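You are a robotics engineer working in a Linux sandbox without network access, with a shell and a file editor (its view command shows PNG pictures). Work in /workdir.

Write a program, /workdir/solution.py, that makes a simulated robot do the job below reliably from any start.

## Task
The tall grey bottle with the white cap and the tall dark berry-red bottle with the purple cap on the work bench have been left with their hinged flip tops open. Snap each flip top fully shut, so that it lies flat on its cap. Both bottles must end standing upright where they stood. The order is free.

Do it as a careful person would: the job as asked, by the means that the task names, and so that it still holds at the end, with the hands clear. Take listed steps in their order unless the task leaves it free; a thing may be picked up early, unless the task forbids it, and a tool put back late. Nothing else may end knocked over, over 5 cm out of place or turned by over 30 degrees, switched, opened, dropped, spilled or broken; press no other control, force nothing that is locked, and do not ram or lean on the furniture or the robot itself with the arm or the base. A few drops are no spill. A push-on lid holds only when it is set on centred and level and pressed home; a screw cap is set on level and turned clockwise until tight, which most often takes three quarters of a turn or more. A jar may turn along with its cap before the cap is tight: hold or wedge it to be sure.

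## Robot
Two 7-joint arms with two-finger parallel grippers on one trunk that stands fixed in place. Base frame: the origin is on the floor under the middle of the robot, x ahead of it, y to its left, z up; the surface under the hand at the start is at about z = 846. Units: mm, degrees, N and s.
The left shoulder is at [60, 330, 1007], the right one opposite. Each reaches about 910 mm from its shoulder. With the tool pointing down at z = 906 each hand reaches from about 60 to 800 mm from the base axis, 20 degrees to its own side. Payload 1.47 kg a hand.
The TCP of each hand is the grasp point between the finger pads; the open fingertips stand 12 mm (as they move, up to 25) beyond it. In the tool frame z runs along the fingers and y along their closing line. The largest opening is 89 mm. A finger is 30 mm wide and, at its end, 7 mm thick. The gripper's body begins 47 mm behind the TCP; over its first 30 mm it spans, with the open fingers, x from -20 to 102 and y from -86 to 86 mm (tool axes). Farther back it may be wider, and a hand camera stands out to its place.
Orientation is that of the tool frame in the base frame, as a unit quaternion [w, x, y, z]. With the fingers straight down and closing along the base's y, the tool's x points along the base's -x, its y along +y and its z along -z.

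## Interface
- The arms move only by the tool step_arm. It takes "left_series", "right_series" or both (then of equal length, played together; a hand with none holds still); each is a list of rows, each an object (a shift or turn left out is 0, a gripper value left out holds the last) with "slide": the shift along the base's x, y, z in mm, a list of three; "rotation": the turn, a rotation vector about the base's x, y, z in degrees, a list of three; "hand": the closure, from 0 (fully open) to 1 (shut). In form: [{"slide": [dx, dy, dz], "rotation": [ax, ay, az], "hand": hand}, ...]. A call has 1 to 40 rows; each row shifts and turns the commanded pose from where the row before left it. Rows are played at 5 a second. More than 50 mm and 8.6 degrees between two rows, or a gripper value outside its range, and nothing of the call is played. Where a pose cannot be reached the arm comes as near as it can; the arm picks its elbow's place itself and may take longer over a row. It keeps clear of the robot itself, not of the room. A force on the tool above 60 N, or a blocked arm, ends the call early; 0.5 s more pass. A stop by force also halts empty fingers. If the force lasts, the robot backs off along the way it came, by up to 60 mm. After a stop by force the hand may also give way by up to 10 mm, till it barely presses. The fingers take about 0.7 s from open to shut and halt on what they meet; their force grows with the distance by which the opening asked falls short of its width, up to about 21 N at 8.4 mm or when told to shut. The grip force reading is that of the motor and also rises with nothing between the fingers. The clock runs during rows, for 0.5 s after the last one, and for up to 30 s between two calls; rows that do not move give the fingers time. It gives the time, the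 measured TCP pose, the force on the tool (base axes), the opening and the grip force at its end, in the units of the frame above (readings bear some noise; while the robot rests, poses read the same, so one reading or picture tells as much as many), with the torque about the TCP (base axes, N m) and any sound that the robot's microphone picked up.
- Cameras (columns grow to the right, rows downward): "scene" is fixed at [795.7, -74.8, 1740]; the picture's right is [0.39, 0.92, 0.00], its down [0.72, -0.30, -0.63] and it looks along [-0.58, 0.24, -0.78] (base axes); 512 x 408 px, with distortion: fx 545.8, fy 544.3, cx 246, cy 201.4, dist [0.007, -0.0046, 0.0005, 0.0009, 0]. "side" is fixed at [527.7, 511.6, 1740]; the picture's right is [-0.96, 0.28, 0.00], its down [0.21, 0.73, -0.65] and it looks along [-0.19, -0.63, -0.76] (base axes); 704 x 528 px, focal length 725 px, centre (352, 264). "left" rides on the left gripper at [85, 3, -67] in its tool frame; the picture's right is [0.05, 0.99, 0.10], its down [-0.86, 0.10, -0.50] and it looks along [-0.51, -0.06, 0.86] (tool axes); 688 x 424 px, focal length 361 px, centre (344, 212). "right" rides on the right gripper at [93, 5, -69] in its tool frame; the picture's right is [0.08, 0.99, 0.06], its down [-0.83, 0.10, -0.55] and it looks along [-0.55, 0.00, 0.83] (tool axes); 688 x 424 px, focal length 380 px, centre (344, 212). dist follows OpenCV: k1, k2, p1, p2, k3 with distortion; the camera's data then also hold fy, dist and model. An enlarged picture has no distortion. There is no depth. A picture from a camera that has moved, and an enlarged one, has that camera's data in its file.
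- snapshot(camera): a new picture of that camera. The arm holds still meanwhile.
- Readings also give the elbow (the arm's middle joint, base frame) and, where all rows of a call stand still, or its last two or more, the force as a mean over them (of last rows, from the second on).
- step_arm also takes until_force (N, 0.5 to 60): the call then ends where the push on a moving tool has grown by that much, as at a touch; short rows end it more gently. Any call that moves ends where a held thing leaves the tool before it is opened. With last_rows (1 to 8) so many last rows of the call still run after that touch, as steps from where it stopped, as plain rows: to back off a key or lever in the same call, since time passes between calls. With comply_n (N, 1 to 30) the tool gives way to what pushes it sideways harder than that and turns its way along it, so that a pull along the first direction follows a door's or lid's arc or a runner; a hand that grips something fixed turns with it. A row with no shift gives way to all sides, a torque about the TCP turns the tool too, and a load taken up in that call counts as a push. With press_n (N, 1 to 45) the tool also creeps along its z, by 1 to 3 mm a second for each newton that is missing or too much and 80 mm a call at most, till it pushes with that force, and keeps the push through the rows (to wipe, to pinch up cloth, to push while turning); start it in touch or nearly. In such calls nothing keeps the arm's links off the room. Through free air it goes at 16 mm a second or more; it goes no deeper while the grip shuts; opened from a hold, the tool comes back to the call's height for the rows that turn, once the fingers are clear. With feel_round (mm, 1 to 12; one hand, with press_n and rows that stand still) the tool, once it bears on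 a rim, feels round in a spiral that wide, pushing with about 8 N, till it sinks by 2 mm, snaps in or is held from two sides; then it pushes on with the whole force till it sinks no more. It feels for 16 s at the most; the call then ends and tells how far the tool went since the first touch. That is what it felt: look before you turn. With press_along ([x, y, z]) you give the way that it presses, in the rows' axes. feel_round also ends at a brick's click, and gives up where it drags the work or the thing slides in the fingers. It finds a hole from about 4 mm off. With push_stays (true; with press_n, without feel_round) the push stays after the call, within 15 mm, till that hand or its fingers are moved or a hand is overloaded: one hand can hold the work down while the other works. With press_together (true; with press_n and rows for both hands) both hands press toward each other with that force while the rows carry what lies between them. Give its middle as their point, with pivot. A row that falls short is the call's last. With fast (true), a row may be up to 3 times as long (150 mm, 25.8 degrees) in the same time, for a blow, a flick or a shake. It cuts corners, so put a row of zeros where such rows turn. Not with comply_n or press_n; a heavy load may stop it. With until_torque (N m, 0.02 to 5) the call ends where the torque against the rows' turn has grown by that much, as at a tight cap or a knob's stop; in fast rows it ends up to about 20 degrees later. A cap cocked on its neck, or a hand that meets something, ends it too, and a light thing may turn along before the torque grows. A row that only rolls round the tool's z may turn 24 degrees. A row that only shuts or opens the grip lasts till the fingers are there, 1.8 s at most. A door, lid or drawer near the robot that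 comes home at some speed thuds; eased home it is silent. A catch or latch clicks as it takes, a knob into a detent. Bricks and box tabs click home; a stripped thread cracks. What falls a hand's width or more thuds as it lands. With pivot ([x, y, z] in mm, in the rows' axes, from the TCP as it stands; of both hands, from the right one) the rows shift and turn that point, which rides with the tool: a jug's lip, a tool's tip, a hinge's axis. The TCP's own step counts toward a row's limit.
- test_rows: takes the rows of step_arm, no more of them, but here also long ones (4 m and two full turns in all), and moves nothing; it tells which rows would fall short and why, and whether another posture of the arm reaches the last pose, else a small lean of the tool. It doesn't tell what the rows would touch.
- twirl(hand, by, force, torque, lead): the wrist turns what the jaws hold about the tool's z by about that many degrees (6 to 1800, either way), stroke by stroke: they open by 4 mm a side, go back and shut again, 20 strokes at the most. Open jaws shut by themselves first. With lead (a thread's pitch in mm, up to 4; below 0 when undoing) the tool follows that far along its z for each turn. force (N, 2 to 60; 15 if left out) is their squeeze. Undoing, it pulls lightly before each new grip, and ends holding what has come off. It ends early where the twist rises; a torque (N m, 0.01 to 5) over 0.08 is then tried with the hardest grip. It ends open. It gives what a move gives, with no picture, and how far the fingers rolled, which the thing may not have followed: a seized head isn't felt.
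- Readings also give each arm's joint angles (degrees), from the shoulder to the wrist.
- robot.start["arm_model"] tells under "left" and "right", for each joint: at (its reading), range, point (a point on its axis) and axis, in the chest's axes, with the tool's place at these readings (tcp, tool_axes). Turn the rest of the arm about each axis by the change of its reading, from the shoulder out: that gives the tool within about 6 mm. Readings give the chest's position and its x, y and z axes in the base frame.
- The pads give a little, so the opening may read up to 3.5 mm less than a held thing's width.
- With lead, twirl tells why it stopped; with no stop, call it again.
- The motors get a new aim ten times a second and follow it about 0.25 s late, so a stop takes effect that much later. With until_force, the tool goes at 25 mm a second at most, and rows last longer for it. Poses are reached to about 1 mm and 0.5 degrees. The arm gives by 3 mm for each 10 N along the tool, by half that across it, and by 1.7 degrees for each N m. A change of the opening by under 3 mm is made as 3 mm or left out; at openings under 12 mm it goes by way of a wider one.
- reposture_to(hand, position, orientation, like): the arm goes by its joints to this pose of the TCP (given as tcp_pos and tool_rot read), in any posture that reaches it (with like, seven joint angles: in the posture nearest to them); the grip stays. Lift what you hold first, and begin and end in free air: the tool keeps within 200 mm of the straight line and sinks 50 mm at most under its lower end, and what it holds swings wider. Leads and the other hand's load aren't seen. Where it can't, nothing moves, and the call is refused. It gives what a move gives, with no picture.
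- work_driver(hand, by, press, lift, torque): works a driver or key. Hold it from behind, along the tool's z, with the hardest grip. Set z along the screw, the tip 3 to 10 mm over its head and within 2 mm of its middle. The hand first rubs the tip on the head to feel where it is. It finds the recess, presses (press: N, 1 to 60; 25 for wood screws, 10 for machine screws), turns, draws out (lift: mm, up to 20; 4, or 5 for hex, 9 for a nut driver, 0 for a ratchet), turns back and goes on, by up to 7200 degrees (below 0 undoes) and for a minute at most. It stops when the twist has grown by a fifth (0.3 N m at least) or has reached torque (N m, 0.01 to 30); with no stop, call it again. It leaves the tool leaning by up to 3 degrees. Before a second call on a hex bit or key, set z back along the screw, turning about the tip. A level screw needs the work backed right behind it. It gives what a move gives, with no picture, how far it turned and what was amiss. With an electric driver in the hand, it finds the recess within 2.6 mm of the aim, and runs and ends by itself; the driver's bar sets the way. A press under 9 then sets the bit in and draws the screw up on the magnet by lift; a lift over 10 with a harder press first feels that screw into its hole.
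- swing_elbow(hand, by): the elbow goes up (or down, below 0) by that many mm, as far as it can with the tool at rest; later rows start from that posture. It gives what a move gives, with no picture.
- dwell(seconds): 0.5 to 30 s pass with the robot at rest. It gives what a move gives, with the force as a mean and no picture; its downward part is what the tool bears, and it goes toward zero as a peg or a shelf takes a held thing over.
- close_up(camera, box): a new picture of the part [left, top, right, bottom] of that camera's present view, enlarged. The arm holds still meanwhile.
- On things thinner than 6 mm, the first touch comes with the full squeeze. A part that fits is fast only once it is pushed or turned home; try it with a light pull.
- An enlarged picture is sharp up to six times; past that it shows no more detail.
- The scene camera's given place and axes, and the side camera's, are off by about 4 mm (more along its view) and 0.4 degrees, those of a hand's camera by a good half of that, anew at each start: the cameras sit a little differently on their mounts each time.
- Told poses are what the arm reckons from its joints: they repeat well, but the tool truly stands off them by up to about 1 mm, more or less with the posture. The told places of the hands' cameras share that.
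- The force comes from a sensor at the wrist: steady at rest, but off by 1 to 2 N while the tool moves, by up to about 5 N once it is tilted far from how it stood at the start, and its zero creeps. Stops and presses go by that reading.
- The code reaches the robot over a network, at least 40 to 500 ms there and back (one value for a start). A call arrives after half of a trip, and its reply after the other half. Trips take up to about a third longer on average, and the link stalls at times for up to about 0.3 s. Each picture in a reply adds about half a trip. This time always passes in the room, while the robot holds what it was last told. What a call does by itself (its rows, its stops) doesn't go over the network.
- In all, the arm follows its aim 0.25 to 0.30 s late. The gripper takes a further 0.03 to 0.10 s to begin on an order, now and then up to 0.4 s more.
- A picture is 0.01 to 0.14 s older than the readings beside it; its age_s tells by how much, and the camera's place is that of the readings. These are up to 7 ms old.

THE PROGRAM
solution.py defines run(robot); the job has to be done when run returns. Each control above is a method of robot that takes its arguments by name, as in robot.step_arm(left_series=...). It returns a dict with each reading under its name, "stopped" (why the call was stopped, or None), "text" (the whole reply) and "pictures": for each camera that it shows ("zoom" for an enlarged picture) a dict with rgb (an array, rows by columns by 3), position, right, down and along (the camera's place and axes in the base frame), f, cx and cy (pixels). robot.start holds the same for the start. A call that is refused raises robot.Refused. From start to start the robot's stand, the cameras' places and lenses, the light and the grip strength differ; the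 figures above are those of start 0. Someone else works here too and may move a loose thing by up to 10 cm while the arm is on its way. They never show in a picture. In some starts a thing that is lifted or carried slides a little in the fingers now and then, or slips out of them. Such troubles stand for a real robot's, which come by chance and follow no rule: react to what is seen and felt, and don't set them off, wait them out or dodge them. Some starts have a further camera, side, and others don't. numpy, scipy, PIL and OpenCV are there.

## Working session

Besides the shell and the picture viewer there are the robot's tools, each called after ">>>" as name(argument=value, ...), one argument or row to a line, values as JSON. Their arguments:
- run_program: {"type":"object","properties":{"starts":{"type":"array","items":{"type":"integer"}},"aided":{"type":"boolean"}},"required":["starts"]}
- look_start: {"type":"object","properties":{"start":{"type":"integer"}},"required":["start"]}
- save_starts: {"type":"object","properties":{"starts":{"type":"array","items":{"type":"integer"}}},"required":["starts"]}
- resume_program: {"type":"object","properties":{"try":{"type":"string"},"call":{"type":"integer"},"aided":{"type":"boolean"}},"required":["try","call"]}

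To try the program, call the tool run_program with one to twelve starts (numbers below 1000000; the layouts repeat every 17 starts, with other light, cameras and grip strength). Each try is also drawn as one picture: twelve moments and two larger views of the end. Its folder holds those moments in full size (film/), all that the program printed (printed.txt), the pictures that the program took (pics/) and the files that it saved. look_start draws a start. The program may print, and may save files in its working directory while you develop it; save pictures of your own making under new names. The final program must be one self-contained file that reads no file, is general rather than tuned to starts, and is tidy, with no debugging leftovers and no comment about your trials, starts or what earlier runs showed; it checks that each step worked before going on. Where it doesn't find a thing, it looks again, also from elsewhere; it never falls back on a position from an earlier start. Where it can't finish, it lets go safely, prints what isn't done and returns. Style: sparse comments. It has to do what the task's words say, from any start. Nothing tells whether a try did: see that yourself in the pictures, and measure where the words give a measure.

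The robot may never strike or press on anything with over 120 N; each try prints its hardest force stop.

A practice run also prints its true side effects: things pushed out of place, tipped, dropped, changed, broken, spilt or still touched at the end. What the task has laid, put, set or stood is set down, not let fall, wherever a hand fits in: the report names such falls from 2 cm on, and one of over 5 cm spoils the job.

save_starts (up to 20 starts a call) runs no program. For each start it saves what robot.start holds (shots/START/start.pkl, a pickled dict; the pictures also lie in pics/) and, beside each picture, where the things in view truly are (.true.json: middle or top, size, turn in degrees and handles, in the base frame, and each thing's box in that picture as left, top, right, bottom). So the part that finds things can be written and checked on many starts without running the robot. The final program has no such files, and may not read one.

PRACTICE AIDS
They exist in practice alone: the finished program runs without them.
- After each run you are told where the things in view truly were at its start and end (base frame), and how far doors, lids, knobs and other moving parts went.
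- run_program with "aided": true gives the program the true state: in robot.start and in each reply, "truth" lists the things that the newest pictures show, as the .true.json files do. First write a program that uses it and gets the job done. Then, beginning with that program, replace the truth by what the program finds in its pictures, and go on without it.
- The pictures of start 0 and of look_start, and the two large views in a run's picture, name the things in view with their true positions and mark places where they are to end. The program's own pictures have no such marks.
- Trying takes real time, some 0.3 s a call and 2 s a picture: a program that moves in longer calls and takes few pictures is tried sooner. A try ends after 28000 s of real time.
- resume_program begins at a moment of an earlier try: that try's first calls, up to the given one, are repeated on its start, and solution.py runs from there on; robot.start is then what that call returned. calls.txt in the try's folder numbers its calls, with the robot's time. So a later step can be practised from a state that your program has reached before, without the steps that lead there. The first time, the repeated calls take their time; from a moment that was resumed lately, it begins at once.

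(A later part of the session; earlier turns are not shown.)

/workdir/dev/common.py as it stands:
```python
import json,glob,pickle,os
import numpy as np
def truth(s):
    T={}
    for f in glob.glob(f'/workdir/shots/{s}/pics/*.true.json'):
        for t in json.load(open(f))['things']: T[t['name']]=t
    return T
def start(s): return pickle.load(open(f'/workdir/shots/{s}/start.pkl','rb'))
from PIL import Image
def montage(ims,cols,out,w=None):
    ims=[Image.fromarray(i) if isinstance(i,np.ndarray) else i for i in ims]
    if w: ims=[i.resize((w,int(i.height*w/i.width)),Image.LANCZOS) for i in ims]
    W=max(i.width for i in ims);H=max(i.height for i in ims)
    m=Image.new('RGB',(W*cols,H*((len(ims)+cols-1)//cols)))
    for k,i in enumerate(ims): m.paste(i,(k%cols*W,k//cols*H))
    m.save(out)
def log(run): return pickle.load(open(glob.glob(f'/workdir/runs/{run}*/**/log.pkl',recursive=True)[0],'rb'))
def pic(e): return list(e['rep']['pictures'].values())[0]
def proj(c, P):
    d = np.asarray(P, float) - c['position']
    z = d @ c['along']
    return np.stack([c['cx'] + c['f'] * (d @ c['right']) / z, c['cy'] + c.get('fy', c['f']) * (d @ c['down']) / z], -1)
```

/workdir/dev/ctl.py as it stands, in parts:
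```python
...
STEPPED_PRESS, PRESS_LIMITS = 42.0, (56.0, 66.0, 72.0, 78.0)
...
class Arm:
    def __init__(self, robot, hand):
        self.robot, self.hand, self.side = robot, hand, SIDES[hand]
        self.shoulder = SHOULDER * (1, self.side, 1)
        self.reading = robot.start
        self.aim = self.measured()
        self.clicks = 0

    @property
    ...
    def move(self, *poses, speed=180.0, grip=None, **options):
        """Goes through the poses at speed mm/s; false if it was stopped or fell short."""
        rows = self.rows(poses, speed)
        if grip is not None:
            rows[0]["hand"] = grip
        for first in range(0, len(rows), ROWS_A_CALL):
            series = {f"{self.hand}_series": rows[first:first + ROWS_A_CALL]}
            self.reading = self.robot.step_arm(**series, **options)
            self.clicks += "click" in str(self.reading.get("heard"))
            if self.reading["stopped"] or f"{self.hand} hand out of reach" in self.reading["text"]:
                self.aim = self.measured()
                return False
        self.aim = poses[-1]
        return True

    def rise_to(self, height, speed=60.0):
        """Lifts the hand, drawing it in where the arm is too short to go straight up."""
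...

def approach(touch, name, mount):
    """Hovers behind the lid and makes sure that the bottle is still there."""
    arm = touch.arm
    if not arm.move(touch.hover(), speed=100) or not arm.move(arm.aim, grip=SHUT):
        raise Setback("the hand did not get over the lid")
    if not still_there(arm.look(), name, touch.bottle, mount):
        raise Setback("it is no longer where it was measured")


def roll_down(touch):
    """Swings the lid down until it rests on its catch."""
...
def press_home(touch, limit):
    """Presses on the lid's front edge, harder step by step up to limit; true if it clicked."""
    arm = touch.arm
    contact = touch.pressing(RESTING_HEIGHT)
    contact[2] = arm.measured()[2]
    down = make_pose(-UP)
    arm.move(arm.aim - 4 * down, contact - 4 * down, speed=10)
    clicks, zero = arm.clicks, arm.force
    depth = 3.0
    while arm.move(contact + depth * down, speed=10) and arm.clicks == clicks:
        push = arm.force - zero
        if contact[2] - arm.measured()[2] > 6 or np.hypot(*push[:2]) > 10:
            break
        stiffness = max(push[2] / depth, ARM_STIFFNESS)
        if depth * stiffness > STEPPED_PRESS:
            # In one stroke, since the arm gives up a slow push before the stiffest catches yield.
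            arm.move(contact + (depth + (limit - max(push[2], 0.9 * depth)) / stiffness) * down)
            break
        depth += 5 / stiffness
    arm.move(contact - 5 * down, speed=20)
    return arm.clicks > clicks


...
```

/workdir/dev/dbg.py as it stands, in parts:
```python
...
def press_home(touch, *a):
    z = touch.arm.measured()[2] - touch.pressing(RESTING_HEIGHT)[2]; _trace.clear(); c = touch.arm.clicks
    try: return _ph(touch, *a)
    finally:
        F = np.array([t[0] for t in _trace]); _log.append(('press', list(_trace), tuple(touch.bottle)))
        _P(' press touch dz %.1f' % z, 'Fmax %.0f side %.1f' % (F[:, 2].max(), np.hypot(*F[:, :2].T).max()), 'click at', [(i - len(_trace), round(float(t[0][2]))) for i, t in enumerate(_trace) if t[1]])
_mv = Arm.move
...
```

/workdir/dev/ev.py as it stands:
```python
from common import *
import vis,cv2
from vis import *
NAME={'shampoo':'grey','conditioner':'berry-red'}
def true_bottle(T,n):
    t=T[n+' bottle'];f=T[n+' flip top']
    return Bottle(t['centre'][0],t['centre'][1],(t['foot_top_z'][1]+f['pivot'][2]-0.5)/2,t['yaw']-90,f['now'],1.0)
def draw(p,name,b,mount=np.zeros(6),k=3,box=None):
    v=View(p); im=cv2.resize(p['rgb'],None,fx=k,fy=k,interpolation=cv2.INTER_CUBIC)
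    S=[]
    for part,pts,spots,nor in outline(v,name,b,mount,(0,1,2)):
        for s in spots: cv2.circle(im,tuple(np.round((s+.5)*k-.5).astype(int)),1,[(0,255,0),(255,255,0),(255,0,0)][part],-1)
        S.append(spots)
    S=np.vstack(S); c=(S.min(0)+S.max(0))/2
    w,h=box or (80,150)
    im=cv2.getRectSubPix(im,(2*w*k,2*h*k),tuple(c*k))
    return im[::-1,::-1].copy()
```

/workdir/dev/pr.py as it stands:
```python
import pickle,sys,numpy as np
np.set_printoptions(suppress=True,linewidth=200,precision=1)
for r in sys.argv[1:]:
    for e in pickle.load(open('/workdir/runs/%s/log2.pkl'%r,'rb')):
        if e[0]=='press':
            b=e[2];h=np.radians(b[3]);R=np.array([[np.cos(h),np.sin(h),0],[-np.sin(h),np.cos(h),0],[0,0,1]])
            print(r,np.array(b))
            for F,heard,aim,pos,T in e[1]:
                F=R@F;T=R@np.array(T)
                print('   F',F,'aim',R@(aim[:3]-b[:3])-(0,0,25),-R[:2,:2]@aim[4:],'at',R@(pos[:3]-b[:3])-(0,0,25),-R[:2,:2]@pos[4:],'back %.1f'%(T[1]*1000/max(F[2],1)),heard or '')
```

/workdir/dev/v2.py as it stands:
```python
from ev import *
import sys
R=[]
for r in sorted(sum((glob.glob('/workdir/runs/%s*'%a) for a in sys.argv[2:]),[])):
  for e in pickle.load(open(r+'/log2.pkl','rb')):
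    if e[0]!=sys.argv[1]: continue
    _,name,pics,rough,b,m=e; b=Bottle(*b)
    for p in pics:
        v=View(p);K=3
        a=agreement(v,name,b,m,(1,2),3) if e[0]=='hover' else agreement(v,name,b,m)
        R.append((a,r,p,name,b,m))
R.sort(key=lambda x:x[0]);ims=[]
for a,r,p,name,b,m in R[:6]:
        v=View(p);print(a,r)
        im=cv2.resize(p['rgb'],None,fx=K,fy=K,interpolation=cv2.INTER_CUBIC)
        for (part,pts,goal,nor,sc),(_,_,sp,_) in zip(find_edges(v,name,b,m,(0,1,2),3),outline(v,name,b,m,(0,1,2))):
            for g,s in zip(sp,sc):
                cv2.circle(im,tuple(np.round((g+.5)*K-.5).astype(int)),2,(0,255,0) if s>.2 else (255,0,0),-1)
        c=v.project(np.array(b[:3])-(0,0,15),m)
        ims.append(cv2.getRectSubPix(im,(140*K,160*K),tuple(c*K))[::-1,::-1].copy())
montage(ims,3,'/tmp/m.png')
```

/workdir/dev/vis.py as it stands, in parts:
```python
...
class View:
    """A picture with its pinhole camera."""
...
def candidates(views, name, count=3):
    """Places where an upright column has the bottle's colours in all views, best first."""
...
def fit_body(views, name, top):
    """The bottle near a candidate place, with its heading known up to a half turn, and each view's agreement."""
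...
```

>>> run_program(
  starts=[1003,2007,3011,4015,5019,6023,7027,8031,9035],
)

```text
start 1003: the program ran to its end; ended at 130 s after 75 calls; force stops 0; side effects: none; picture: runs/016_start1003/film.png
truly, at the start (base frame, mm): shampoo flip top middle [458.0, 206.0, 1092.0], turned to 70.1 degrees (shut 0.0, open 150.0); conditioner flip top middle [510.0, -55.0, 1087.0], turned to 75.3 degrees (shut 0.0, open 150.0); conditioner bottle middle [517.0, -42.0, 959.0], turned 155.0 degrees; shampoo bottle middle [469.0, 197.0, 961.0], turned 49.0 degrees
truly, at the end (base frame, mm): shampoo flip top middle [469.0, 197.0, 1081.0], turned to -0.0 degrees (shut 0.0, open 150.0); conditioner flip top middle [517.0, -42.0, 1076.0], turned to -0.0 degrees (shut 0.0, open 150.0); shampoo bottle middle [469.0, 197.0, 961.0], turned 49.0 degrees
truly, parts that move: shampoo flip top turns from 0 (shut) to 150 (open) degrees: 70.1 at the start, -0 to 70.1 on the way, -0 at the end; conditioner flip top turns from 0 (shut) to 150 (open) degrees: 75.3 at the start, 0 to 75.3 on the way, -0 at the end; face steamer switch turns from -12 (shut) to 12 (open) degrees: -12 at the start, -12 to -12 on the way, -12 at the end; nail lamp start button slides from 0 (shut) to 2 (open) mm: -0 at the start, -0 to -0 on the way, -0 at the end; wax warmer dial turns from 0 (shut) to 180 (open) degrees: 0 at the start, 0 to 0 on the way, 0 at the end; roller set switch turns from -12 (shut) to 12 (open) degrees: -12 at the start, -12 to -12 on the way, -12 at the end; roller set lid turns from 0 (shut) to 105 (open) degrees: -0 at the start, -0 to -0 on the way, -0 at the end
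The grey bottle's flip top is shut.
The berry-red bottle's flip top is shut.

start 2007: the program ran to its end; ended at 131 s after 77 calls; force stops 0; side effects: none; picture: runs/016_start2007/film.png
truly, at the start (base frame, mm): shampoo flip top middle [514.0, 146.0, 1089.0], turned to 69.6 degrees (shut 0.0, open 150.0); conditioner flip top middle [531.0, -60.0, 1084.0], turned to 70.9 degrees (shut 0.0, open 150.0); conditioner bottle middle [539.0, -72.0, 956.0], turned 37.0 degrees; shampoo bottle middle [527.0, 150.0, 959.0], turned 108.0 degrees
truly, at the end (base frame, mm): shampoo flip top middle [527.0, 150.0, 1079.0], turned to 0.0 degrees (shut 0.0, open 150.0); conditioner flip top middle [539.0, -71.0, 1074.0], turned to -0.0 degrees (shut 0.0, open 150.0); shampoo bottle middle [527.0, 150.0, 959.0], turned 108.0 degrees
truly, parts that move: shampoo flip top turns from 0 (shut) to 150 (open) degrees: 69.6 at the start, 0 to 69.6 on the way, 0 at the end; conditioner flip top turns from 0 (shut) to 150 (open) degrees: 70.9 at the start, -0 to 70.9 on the way, -0 at the end; face steamer switch turns from -12 (shut) to 12 (open) degrees: -12 at the start, -12 to -12 on the way, -12 at the end; nail lamp start button slides from 0 (shut) to 2 (open) mm: -0 at the start, -0 to -0 on the way, -0 at the end; wax warmer dial turns from 0 (shut) to 180 (open) degrees: 0 at the start, 0 to 0 on the way, 0 at the end; roller set switch turns from -12 (shut) to 12 (open) degrees: -12 at the start, -12 to -12 on the way, -12 at the end; roller set lid turns from 0 (shut) to 105 (open) degrees: -0 at the start, -0 to -0 on the way, -0 at the end
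The grey bottle's flip top is shut.
The berry-red bottle's flip top is shut.

start 3011: the program ran to its end; ended at 135 s after 72 calls; force stops 0; side effects: none; picture: runs/016_start3011/film.png
truly, at the start (base frame, mm): shampoo flip top middle [561.0, 118.0, 1089.0], turned to 76.3 degrees (shut 0.0, open 150.0); conditioner flip top middle [567.0, -118.0, 1084.0], turned to 65.0 degrees (shut 0.0, open 150.0); conditioner bottle middle [579.0, -116.0, 956.0], turned 99.0 degrees
truly, at the end (base frame, mm): shampoo flip top middle [574.0, 126.0, 1079.0], turned to -0.0 degrees (shut 0.0, open 150.0); conditioner flip top middle [579.0, -116.0, 1074.0], turned to -0.0 degrees (shut 0.0, open 150.0); shampoo bottle middle [574.0, 126.0, 958.0], turned 121.0 degrees
truly, parts that move: shampoo flip top turns from 0 (shut) to 150 (open) degrees: 76.3 at the start, -0 to 76.3 on the way, -0 at the end; conditioner flip top turns from 0 (shut) to 150 (open) degrees: 65 at the start, -0 to 65 on the way, -0 at the end; face steamer switch turns from -12 (shut) to 12 (open) degrees: -12 at the start, -12 to -12 on the way, -12 at the end; nail lamp start button slides from 0 (shut) to 2 (open) mm: -0 at the start, -0 to -0 on the way, -0 at the end; wax warmer dial turns from 0 (shut) to 180 (open) degrees: 0 at the start, 0 to 0 on the way, 0 at the end; roller set lid turns from 0 (shut) to 105 (open) degrees: -0 at the start, -0 to -0 on the way, -0 at the end
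The grey bottle's flip top is shut.
The berry-red bottle's flip top is shut.

start 4015: the program ran to its end; ended at 130 s after 75 calls; force stops 0; side effects: none; picture: runs/016_start4015/film.png
truly, at the start (base frame, mm): shampoo flip top middle [575.0, 74.0, 1103.0], turned to 65.0 degrees (shut 0.0, open 150.0); conditioner flip top middle [566.0, -157.0, 1098.0], turned to 55.2 degrees (shut 0.0, open 150.0); conditioner bottle middle [575.0, -160.0, 970.0], turned 71.0 degrees
truly, at the end (base frame, mm): shampoo flip top middle [582.0, 85.0, 1093.0], turned to 0.0 degrees (shut 0.0, open 150.0); conditioner flip top middle [575.0, -160.0, 1088.0], turned to -0.0 degrees (shut 0.0, open 150.0); conditioner bottle middle [575.0, -160.0, 970.0], turned 71.0 degrees
truly, parts that move: shampoo flip top turns from 0 (shut) to 150 (open) degrees: 65 at the start, 0 to 65 on the way, 0 at the end; conditioner flip top turns from 0 (shut) to 150 (open) degrees: 55.2 at the start, -0 to 55.2 on the way, -0 at the end; face steamer switch turns from -12 (shut) to 12 (open) degrees: -12 at the start, -12 to -12 on the way, -12 at the end; nail lamp start button slides from 0 (shut) to 2 (open) mm: -0 at the start, -0 to -0 on the way, -0 at the end; wax warmer dial turns from 0 (shut) to 180 (open) degrees: 0 at the start, 0 to 0 on the way, 0 at the end; roller set switch turns from -12 (shut) to 12 (open) degrees: -12 at the start, -12 to -12 on the way, -12 at the end; roller set lid turns from 0 (shut) to 105 (open) degrees: -0 at the start, -0 to -0 on the way, -0 at the end
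The grey bottle's flip top is shut.
The berry-red bottle's flip top is shut.

start 5019: the program ran to its end; ended at 138 s after 81 calls; force stops 0; side effects: none; picture: runs/016_start5019/film.png
truly, at the start (base frame, mm): shampoo flip top middle [512.0, 137.0, 1103.0], turned to 56.6 degrees (shut 0.0, open 150.0); conditioner flip top middle [538.0, -97.0, 1099.0], turned to 69.7 degrees (shut 0.0, open 150.0); shampoo bottle middle [521.0, 133.0, 973.0], turned 67.0 degrees; conditioner bottle middle [552.0, -99.0, 971.0], turned 83.0 degrees
truly, at the end (base frame, mm): shampoo flip top middle [521.0, 133.0, 1093.0], turned to -0.0 degrees (shut 0.0, open 150.0); conditioner flip top middle [552.0, -99.0, 1088.0], turned to -0.0 degrees (shut 0.0, open 150.0); shampoo bottle middle [521.0, 133.0, 973.0], turned 67.0 degrees; conditioner bottle middle [552.0, -99.0, 971.0], turned 83.0 degrees
truly, parts that move: shampoo flip top turns from 0 (shut) to 150 (open) degrees: 56.6 at the start, -0 to 56.6 on the way, -0 at the end; conditioner flip top turns from 0 (shut) to 150 (open) degrees: 69.7 at the start, -0 to 69.7 on the way, -0 at the end; face steamer switch turns from -12 (shut) to 12 (open) degrees: -12 at the start, -12 to -12 on the way, -12 at the end; nail lamp start button slides from 0 (shut) to 2 (open) mm: -0 at the start, -0 to -0 on the way, -0 at the end; wax warmer dial turns from 0 (shut) to 180 (open) degrees: 0 at the start, 0 to 0 on the way, 0 at the end; roller set switch turns from -12 (shut) to 12 (open) degrees: -12 at the start, -12 to -12 on the way, -12 at the end; roller set lid turns from 0 (shut) to 105 (open) degrees: -0 at the start, -0 to -0 on the way, -0 at the end
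The grey bottle's flip top is shut.
The berry-red bottle's flip top is shut.

start 6023: the program ran to its end; ended at 133 s after 77 calls; force stops 0; side effects: none; picture: runs/016_start6023/film.png
truly, at the start (base frame, mm): shampoo flip top middle [518.0, 179.0, 1090.0], turned to 65.0 degrees (shut 0.0, open 150.0); conditioner flip top middle [542.0, -71.0, 1085.0], turned to 65.0 degrees (shut 0.0, open 150.0); conditioner bottle middle [550.0, -61.0, 957.0], turned 144.0 degrees; shampoo bottle middle [530.0, 184.0, 959.0], turned 111.0 degrees
truly, at the end (base frame, mm): shampoo flip top middle [530.0, 184.0, 1080.0], turned to -0.0 degrees (shut 0.0, open 150.0); conditioner flip top middle [550.0, -61.0, 1075.0], turned to -0.0 degrees (shut 0.0, open 150.0); shampoo bottle middle [530.0, 184.0, 959.0], turned 111.0 degrees
truly, parts that move: shampoo flip top turns from 0 (shut) to 150 (open) degrees: 65 at the start, -0 to 65 on the way, -0 at the end; conditioner flip top turns from 0 (shut) to 150 (open) degrees: 65 at the start, -0 to 65 on the way, -0 at the end; face steamer switch turns from -12 (shut) to 12 (open) degrees: -12 at the start, -12 to -12 on the way, -12 at the end; nail lamp start button slides from 0 (shut) to 2 (open) mm: -0 at the start, -0 to -0 on the way, -0 at the end; wax warmer dial turns from 0 (shut) to 180 (open) degrees: 0 at the start, 0 to 0 on the way, 0 at the end; roller set switch turns from -12 (shut) to 12 (open) degrees: -12 at the start, -12 to -12 on the way, -12 at the end; roller set lid turns from 0 (shut) to 105 (open) degrees: -0 at the start, -0 to -0 on the way, -0 at the end
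The grey bottle's flip top is shut.
The berry-red bottle's flip top is shut.

start 7027: the program ran to its end; ended at 143 s after 81 calls; force stops 0; side effects: none; picture: runs/016_start7027/film.png
truly, at the start (base frame, mm): shampoo flip top middle [498.0, 133.0, 1104.0], turned to 65.0 degrees (shut 0.0, open 150.0); conditioner flip top middle [485.0, -131.0, 1099.0], turned to 65.0 degrees (shut 0.0, open 150.0); conditioner bottle middle [497.0, -130.0, 971.0], turned 95.0 degrees
truly, at the end (base frame, mm): shampoo flip top middle [506.0, 123.0, 1094.0], turned to -0.0 degrees (shut 0.0, open 150.0); conditioner flip top middle [497.0, -130.0, 1089.0], turned to -0.0 degrees (shut 0.0, open 150.0); conditioner bottle middle [497.0, -130.0, 971.0], turned 95.0 degrees; shampoo bottle middle [506.0, 123.0, 974.0], turned 39.0 degrees
truly, parts that move: shampoo flip top turns from 0 (shut) to 150 (open) degrees: 65 at the start, -0 to 65 on the way, -0 at the end; conditioner flip top turns from 0 (shut) to 150 (open) degrees: 65 at the start, -0 to 65 on the way, -0 at the end; face steamer switch turns from -12 (shut) to 12 (open) degrees: -12 at the start, -12 to -12 on the way, -12 at the end; nail lamp start button slides from 0 (shut) to 2 (open) mm: -0 at the start, -0 to -0 on the way, -0 at the end; wax warmer dial turns from 0 (shut) to 180 (open) degrees: 0 at the start, 0 to 0 on the way, 0 at the end; roller set switch turns from -12 (shut) to 12 (open) degrees: -12 at the start, -12 to -12 on the way, -12 at the end; roller set lid turns from 0 (shut) to 105 (open) degrees: -0 at the start, -0 to -0 on the way, -0 at the end
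The grey bottle's flip top is shut.
The berry-red bottle's flip top is shut.

start 8031: the program ran to its end; ended at 176 s after 85 calls; force stops 0; side effects: none; picture: runs/016_start8031/film.png
truly, at the start (base frame, mm): shampoo flip top middle [517.0, 106.0, 1088.0], turned to 65.0 degrees (shut 0.0, open 150.0); conditioner flip top middle [487.0, -138.0, 1083.0], turned to 65.0 degrees (shut 0.0, open 150.0); shampoo bottle middle [529.0, 105.0, 957.0], turned 84.0 degrees; conditioner bottle middle [498.0, -132.0, 955.0], turned 121.0 degrees
truly, at the end (base frame, mm): shampoo flip top middle [529.0, 105.0, 1077.0], turned to -0.0 degrees (shut 0.0, open 150.0); conditioner flip top middle [498.0, -132.0, 1072.0], turned to -0.0 degrees (shut 0.0, open 150.0); conditioner bottle middle [498.0, -132.0, 955.0], turned 121.0 degrees; shampoo bottle middle [529.0, 105.0, 957.0], turned 84.0 degrees
truly, parts that move: shampoo flip top turns from 0 (shut) to 150 (open) degrees: 65 at the start, -0 to 65 on the way, -0 at the end; conditioner flip top turns from 0 (shut) to 150 (open) degrees: 65 at the start, -0 to 65 on the way, -0 at the end; face steamer switch turns from -12 (shut) to 12 (open) degrees: -12 at the start, -12 to -12 on the way, -12 at the end; nail lamp start button slides from 0 (shut) to 2 (open) mm: -0 at the start, -0 to -0 on the way, -0 at the end; wax warmer dial turns from 0 (shut) to 180 (open) degrees: 0 at the start, 0 to 0 on the way, 0 at the end; roller set switch turns from -12 (shut) to 12 (open) degrees: -12 at the start, -12 to -12 on the way, -12 at the end; roller set lid turns from 0 (shut) to 105 (open) degrees: -0 at the start, -0 to -0 on the way, -0 at the end
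The grey bottle's flip top is shut.
The berry-red bottle's flip top is shut.

start 9035: the program ran to its end; ended at 121 s after 71 calls; force stops 0; side effects: none; picture: runs/016_start9035/film.png
truly, at the start (base frame, mm): shampoo flip top middle [517.0, 165.0, 1094.0], turned to 59.4 degrees (shut 0.0, open 150.0); conditioner flip top middle [558.0, -70.0, 1089.0], turned to 65.0 degrees (shut 0.0, open 150.0); conditioner bottle middle [567.0, -62.0, 961.0], turned 133.0 degrees; shampoo bottle middle [528.0, 168.0, 964.0], turned 107.0 degrees
truly, at the end (base frame, mm): shampoo flip top middle [528.0, 168.0, 1084.0], turned to 0.0 degrees (shut 0.0, open 150.0); conditioner flip top middle [567.0, -62.0, 1079.0], turned to -0.0 degrees (shut 0.0, open 150.0); shampoo bottle middle [528.0, 168.0, 964.0], turned 107.0 degrees
truly, parts that move: shampoo flip top turns from 0 (shut) to 150 (open) degrees: 59.4 at the start, 0 to 59.4 on the way, 0 at the end; conditioner flip top turns from 0 (shut) to 150 (open) degrees: 65 at the start, -0 to 65 on the way, -0 at the end; face steamer switch turns from -12 (shut) to 12 (open) degrees: -12 at the start, -12 to -12 on the way, -12 at the end; nail lamp start button slides from 0 (shut) to 2 (open) mm: -0 at the start, -0 to -0 on the way, -0 at the end; wax warmer dial turns from 0 (shut) to 180 (open) degrees: 0 at the start, 0 to 0 on the way, 0 at the end; roller set switch turns from -12 (shut) to 12 (open) degrees: -12 at the start, -12 to -12 on the way, -12 at the end; roller set lid turns from 0 (shut) to 105 (open) degrees: -0 at the start, -0 to -0 on the way, -0 at the end
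The grey bottle's flip top is shut.
The berry-red bottle's flip top is shut.
```

```bash
cd /workdir/dev; cat > sm.sh <<'E'
cd /workdir/runs; for r in $1*; do echo -n "$r "; grep cand $r/out.txt | head -1; grep -e SETBACK -e SHORT -e HEARD $r/out.txt | cut -c1-130; grep -e fit -e hover -e press $r/out.txt | python -c "
import sys,re
o=[]
for l in sys.stdin:
    if 'fit' in l:
        g=re.findall(r'\[(.*?)\]',l); o.append('lid %s ag %s'%(g[0].split()[4],min(eval(g[2]))))
    elif 'hover' in l: o.append('hov '+l.split()[-1])
    else: o.append(' '.join(l.split()[2:8])+(' NOCLICK' if '[]' in l else ''))
print('   ',' | '.join(o))"; done
E
bash sm.sh 016
```

```text
016_start1003 cand 4 [0.75, 0.31, 0.27]
    lid 69.9 ag 0.69 | hov 0.94 | dz -1.3 Fmax 16 side 2.0 | lid -0.3 ag 0.77 | lid 75.3 ag 0.96 | hov 0.91 | dz 1.0 Fmax 31 side 1.1 | lid -0.5 ag 0.92
016_start2007 cand 4 [0.85, 0.39, 0.33]
    lid 69.4 ag 0.83 | hov 0.83 | dz -3.0 Fmax 14 side 0.8 | lid 0.8 ag 0.79 | lid 71.8 ag 0.97 | hov 0.84 | dz 1.6 Fmax 39 side 5.1 | lid 1.5 ag 0.95
016_start3011 cand 4 [0.88, 0.34, 0.32]
    lid 75.6 ag 0.9 | hov 0.85 | dz -3.3 Fmax 10 side 1.5 | lid 0. ag 0.81 | lid 65.5 ag 0.89 | hov 0.93 | dz 0.7 Fmax 15 side 1.7 | lid 2.5 ag 0.89
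016_start4015 cand 4 [0.87, 0.3, 0.29]
    lid 65.3 ag 0.83 | hov 0.83 | dz -0.3 Fmax 15 side 1.6 | lid 0.6 ag 0.8 | lid 55.2 ag 0.9 | hov 0.83 | dz -2.6 Fmax 26 side 1.4 | lid 0.7 ag 0.93
016_start5019 cand 4 [0.81, 0.39, 0.39]
    lid 56.2 ag 0.79 | hov 0.81 | dz -1.8 Fmax 56 side 1.0 | lid -0.6 ag 0.78 | lid 69.3 ag 0.94 | hov 0.83 | dz -0.5 Fmax 30 side 2.0 | lid 1.2 ag 0.95
016_start6023 cand 4 [0.8, 0.48, 0.42]
  SHORT right [ 558.6  -48.2 1058.7 -126.     0.     0. ] stopped in row 1 (right hand): the arm was blocked; the commanded pose i
    lid 64.6 ag 0.78 | hov 0.82 | dz -2.8 Fmax 7 side 1.1 | lid 0.1 ag 0.7 | lid 65.3 ag 0.97 | hov 0.98 | dz -3.6 Fmax 47 side 3.4 NOCLICK | lid -0.3 ag 0.95
016_start7027 cand 4 [0.83, 0.33, 0.32]
    lid 65.6 ag 0.8 | hov 0.78 | dz 1.3 Fmax 56 side 2.6 | lid -0.6 ag 0.8 | lid 65.1 ag 0.96 | hov 0.85 | dz -1.1 Fmax 25 side 1.1 | lid 1.5 ag 0.93
016_start8031 cand 4 [0.85, 0.34, 0.31]
    lid 65.3 ag 0.82 | hov 0.83 | dz 0.1 Fmax 55 side 1.6 | lid -0.1 ag 0.77 | lid 64.5 ag 0.96 | hov 0.98 | dz -1.9 Fmax 56 side 2.3 | lid 0.6 ag 0.97
016_start9035 cand 4 [0.82, 0.25, 0.23]
    lid 58.7 ag 0.76 | hov 0.82 | dz 1.3 Fmax 15 side 1.9 | lid 0.1 ag 0.72 | lid 65.2 ag 0.97 | hov 0.95 | dz -1.1 Fmax 11 side 1.2 | lid 0.2 ag 0.96
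```

```bash
cd /workdir/dev; python pr.py 016_start6023 | tail -12 | cut -c1-130; python pr.py 016_start2007 | tail -5 | cut -c1-130; grep -h "fit grey" ../runs/01[56]*/out.txt | python -c "
import sys,re,numpy as np
print(np.sort([np.mean(eval(re.findall(r'\[(.*?)\]',l)[2])) for l in sys.stdin])[:8].round(2))"
cat > t4.py <<'E'
from ev import *
import sys
for r in sorted(glob.glob('/workdir/runs/%s*'%sys.argv[1])):
    L=pickle.load(open(r+'/log2.pkl','rb'));o=[]
    for e in L:
        if e[0]=='survey':
            _,name,pics=e; V=[View(p) for p in pics][:3]
            t=[np.array(f[4]) for f in L if f[0]=='fit' and f[1]==name][0]
            F=[]
            for top,sc in candidates(V,name):
                b,sh=fit_body(V[:2],name,top)
                F.append((round(float(sc+sum(sh)),2),round(max(sh),2),round(np.linalg.norm(top-b[:3])),round(np.linalg.norm(b[:3]-t[:3]))))
            o.append(sorted(F)[::-1][:2])
    print(r[-9:],*o)
E
python t4.py 016; python v2.py fit 016
```

```text
   F [-0.4 -0.   4.5] aim [16.  0.  6.] [0. 0.] at [15.6  0.8  8.7] [ 0.5 -0.1] back 10.6 
   F [-0.3  0.4  9.3] aim [16.   0.   2.6] [0. 0.] at [16.1  0.7  8.7] [0.5 0.3] back 15.7 
   F [-0.6  0.9 13.1] aim [16.   0.  -0.9] [0. 0.] at [16.2  0.4  8.8] [0.6 0.4] back 12.5 
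   F [-1.   1.2 18.2] aim [16.   0.  -4.7] [0. 0.] at [15.5  0.6  8.8] [0.4 0.7] back 11.4 
   F [-1.2  0.7 21.6] aim [16.   0.  -8.5] [0. 0.] at [15.7  0.8  8.8] [0.5 0.9] back 12.4 
   F [-1.6  0.9 26.7] aim [ 16.    0.  -12.5] [0. 0.] at [16.3  0.6  9. ] [0.6 1.1] back 12.2 
   F [-1.9  2.1 31.5] aim [ 16.    0.  -16.5] [0. 0.] at [16.4  0.4  9.1] [0.7 1.3] back 12.1 
   F [-2.1  2.  36.8] aim [ 16.    0.  -20.5] [0. 0.] at [15.8  0.7  9. ] [0.8 1.4] back 12.7 
   F [-2.4  2.2 41.7] aim [ 16.    0.  -24.5] [0. 0.] at [16.2  0.7  9. ] [1.  1.5] back 12.9 
   F [-2.4  2.3 46.7] aim [ 16.    0.  -28.5] [0. 0.] at [16.7  0.6  9.1] [1.1 1.6] back 13.8 
   F [0.  0.1 2.8] aim [ 16.   0. -36.] [0. 0.] at [17.5 -0.8  9.6] [1.4 2.1] back 30.5 
   F [-0.1  0.4  0. ] aim [16.  0. 14.] [0. 0.] at [16.1  0.7 12.3] [-0.2 -0.4] back -11.0 
   F [ 0.2 -3.4 28.1] aim [16.  -0.  -8.9] [0. 0.] at [17.3  0.4 12.8] [-1.4 -0.1] back 4.6 
   F [ 1.  -4.  31.9] aim [ 16.   -0.  -12.9] [0. 0.] at [17.   0.6 12.8] [-1.6 -0.1] back 5.1 
   F [ 0.7 -4.4 36.1] aim [ 16.   -0.  -16.9] [0. 0.] at [17.3  0.1 12.6] [-1.9 -0.1] back 4.7 
   F [ 1.5 -4.8 39.3] aim [ 16.   -0.  -20.9] [0. 0.] at [18.   0.7 10.6] [-2.2 -0.3] back 10.1 click
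   F [-0.  -0.4 -0.2] aim [16.  -0.  19.1] [0. 0.] at [16.  -0.1 18.3] [ 0.2 -0.2] back 2.5 
[0.83 0.83 0.84 0.84 0.85 0.86 0.87 0.87]
start1003 [(2.56, 0.89, 8, 4), (1.61, 0.68, 9, 332)] [(2.94, 0.99, 12, 1)]
start2007 [(2.94, 0.98, 5, 2), (1.59, 0.66, 5, 247)] [(3.41, 1.0, 11, 5)]
start3011 [(2.97, 0.98, 4, 6), (1.0, 0.64, 34, 236)] [(3.24, 1.0, 8, 5)]
start4015 [(3.0, 0.96, 8, 6), (1.66, 0.7, 5, 310)] [(3.12, 1.0, 14, 6)]
start5019 [(2.78, 0.92, 12, 4), (1.76, 0.68, 25, 134)] [(3.27, 1.0, 17, 7)]
start6023 [(2.96, 0.99, 22, 5), (1.58, 0.63, 18, 254)] [(3.02, 1.0, 11, 8)]
start7027 [(2.41, 0.81, 8, 6), (1.44, 0.65, 50, 344)] [(3.21, 1.0, 6, 7)]
start8031 [(2.97, 0.98, 3, 5), (1.53, 0.64, 9, 179)] [(2.87, 0.98, 21, 8)]
start9035 [(2.91, 0.98, 13, 7), (1.53, 0.86, 30, 429)] [(3.15, 1.0, 9, 7)]
0.6937548452612482 /workdir/runs/016_start1003
0.7047702597055624 /workdir/runs/016_start6023
0.7235278785220677 /workdir/runs/016_start9035
0.7578703707067981 /workdir/runs/016_start9035
0.7664113765358033 /workdir/runs/016_start8031
0.7705867826255092 /workdir/runs/016_start1003
```

View /tmp/m.png

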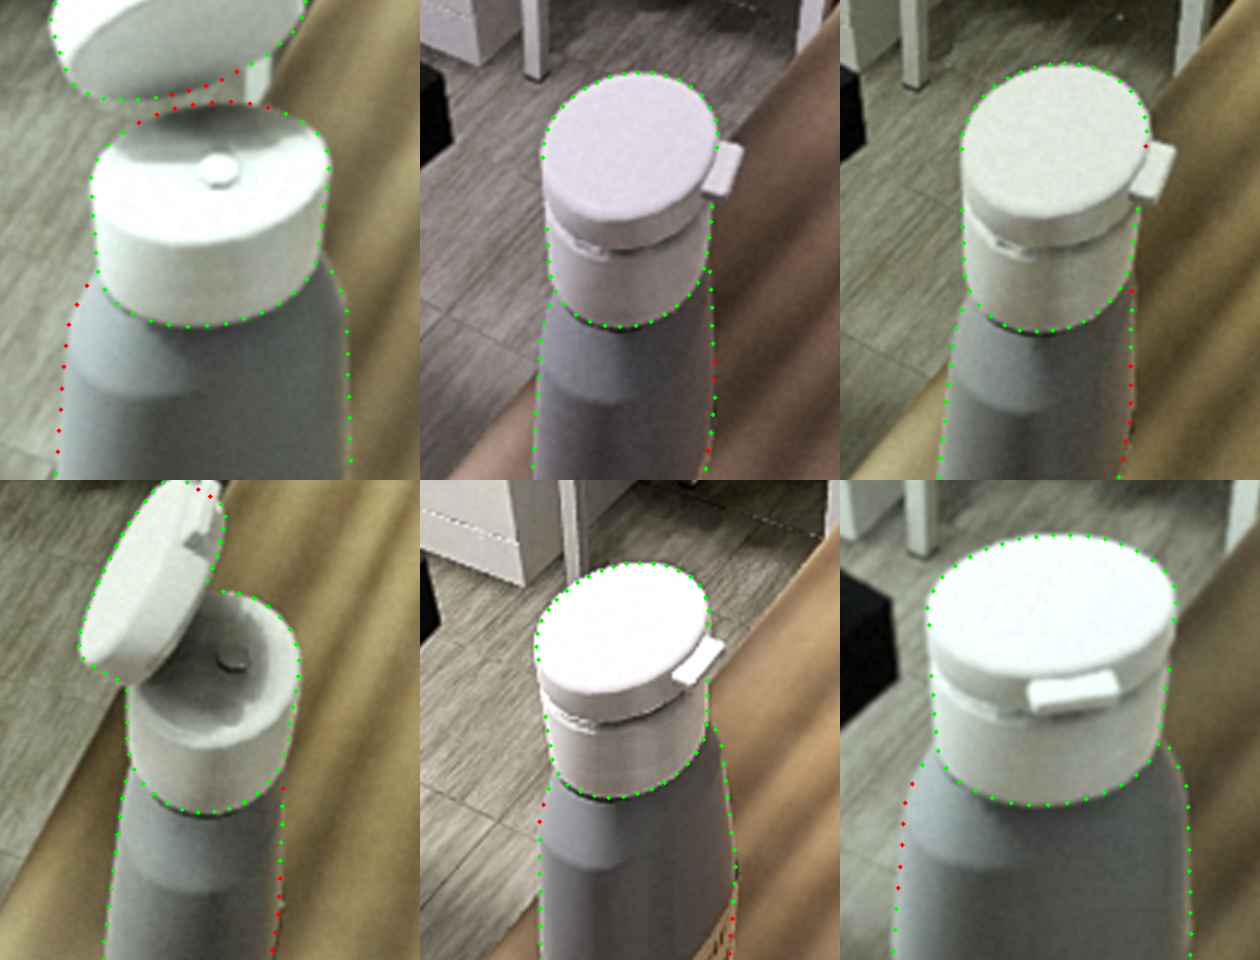

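```bash
cd /workdir/dev; python - <<'E'
c=open('ctl.py').read()
c=c.replace("        self.clicks = 0\n","        self.heard_click = False\n")
c=c.replace('self.clicks += "click"','self.heard_click |= "click"')
c=c.replace("up to limit; true if it clicked.","until it clicks or the force is at its limit.")
c=c.replace("    clicks, zero = arm.clicks, arm.force\n    depth = 3.0\n","    zero, depth = arm.force, 3.0\n")
c=c.replace("and arm.clicks == clicks:","and not arm.heard_click:").replace("    return arm.clicks > clicks\n","")
c=c.replace("""            try:
                approach(touch, name, mount)
                roll_down(touch)
                clicked |= press_home(touch, PRESS_LIMITS[presses])
                presses += 1
            finally:
                arm.rise_to(bottle.z + 70)
""","""            arm.heard_click = False
            try:
                approach(touch, name, mount)
                roll_down(touch)
                press_home(touch, PRESS_LIMITS[presses])
                presses += 1
            finally:
                arm.rise_to(bottle.z + 70)
                clicked |= arm.heard_click
""")
open('ctl.py','w').write(c)
d=open('dbg.py').read()
d=d.replace("; c = touch.arm.clicks","").replace("if t[1]])","if t[1]] or ('early' if touch.arm.heard_click else []))")
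open('dbg.py','w').write(d)
E
grep -n clicks ctl.py dbg.py; cat vis.py ctl.py dbg.py > ../solution.py; python -c "print([s%17 for s in (10039,11043,12047,13051,14055,15059,16063,17067,123456,777777)])"
```

```text
ctl.py:214:    """Presses on the lid's front edge, harder step by step until it clicks or the force is at its limit."""
[9, 10, 11, 12, 13, 14, 15, 16, 2, 10]
```

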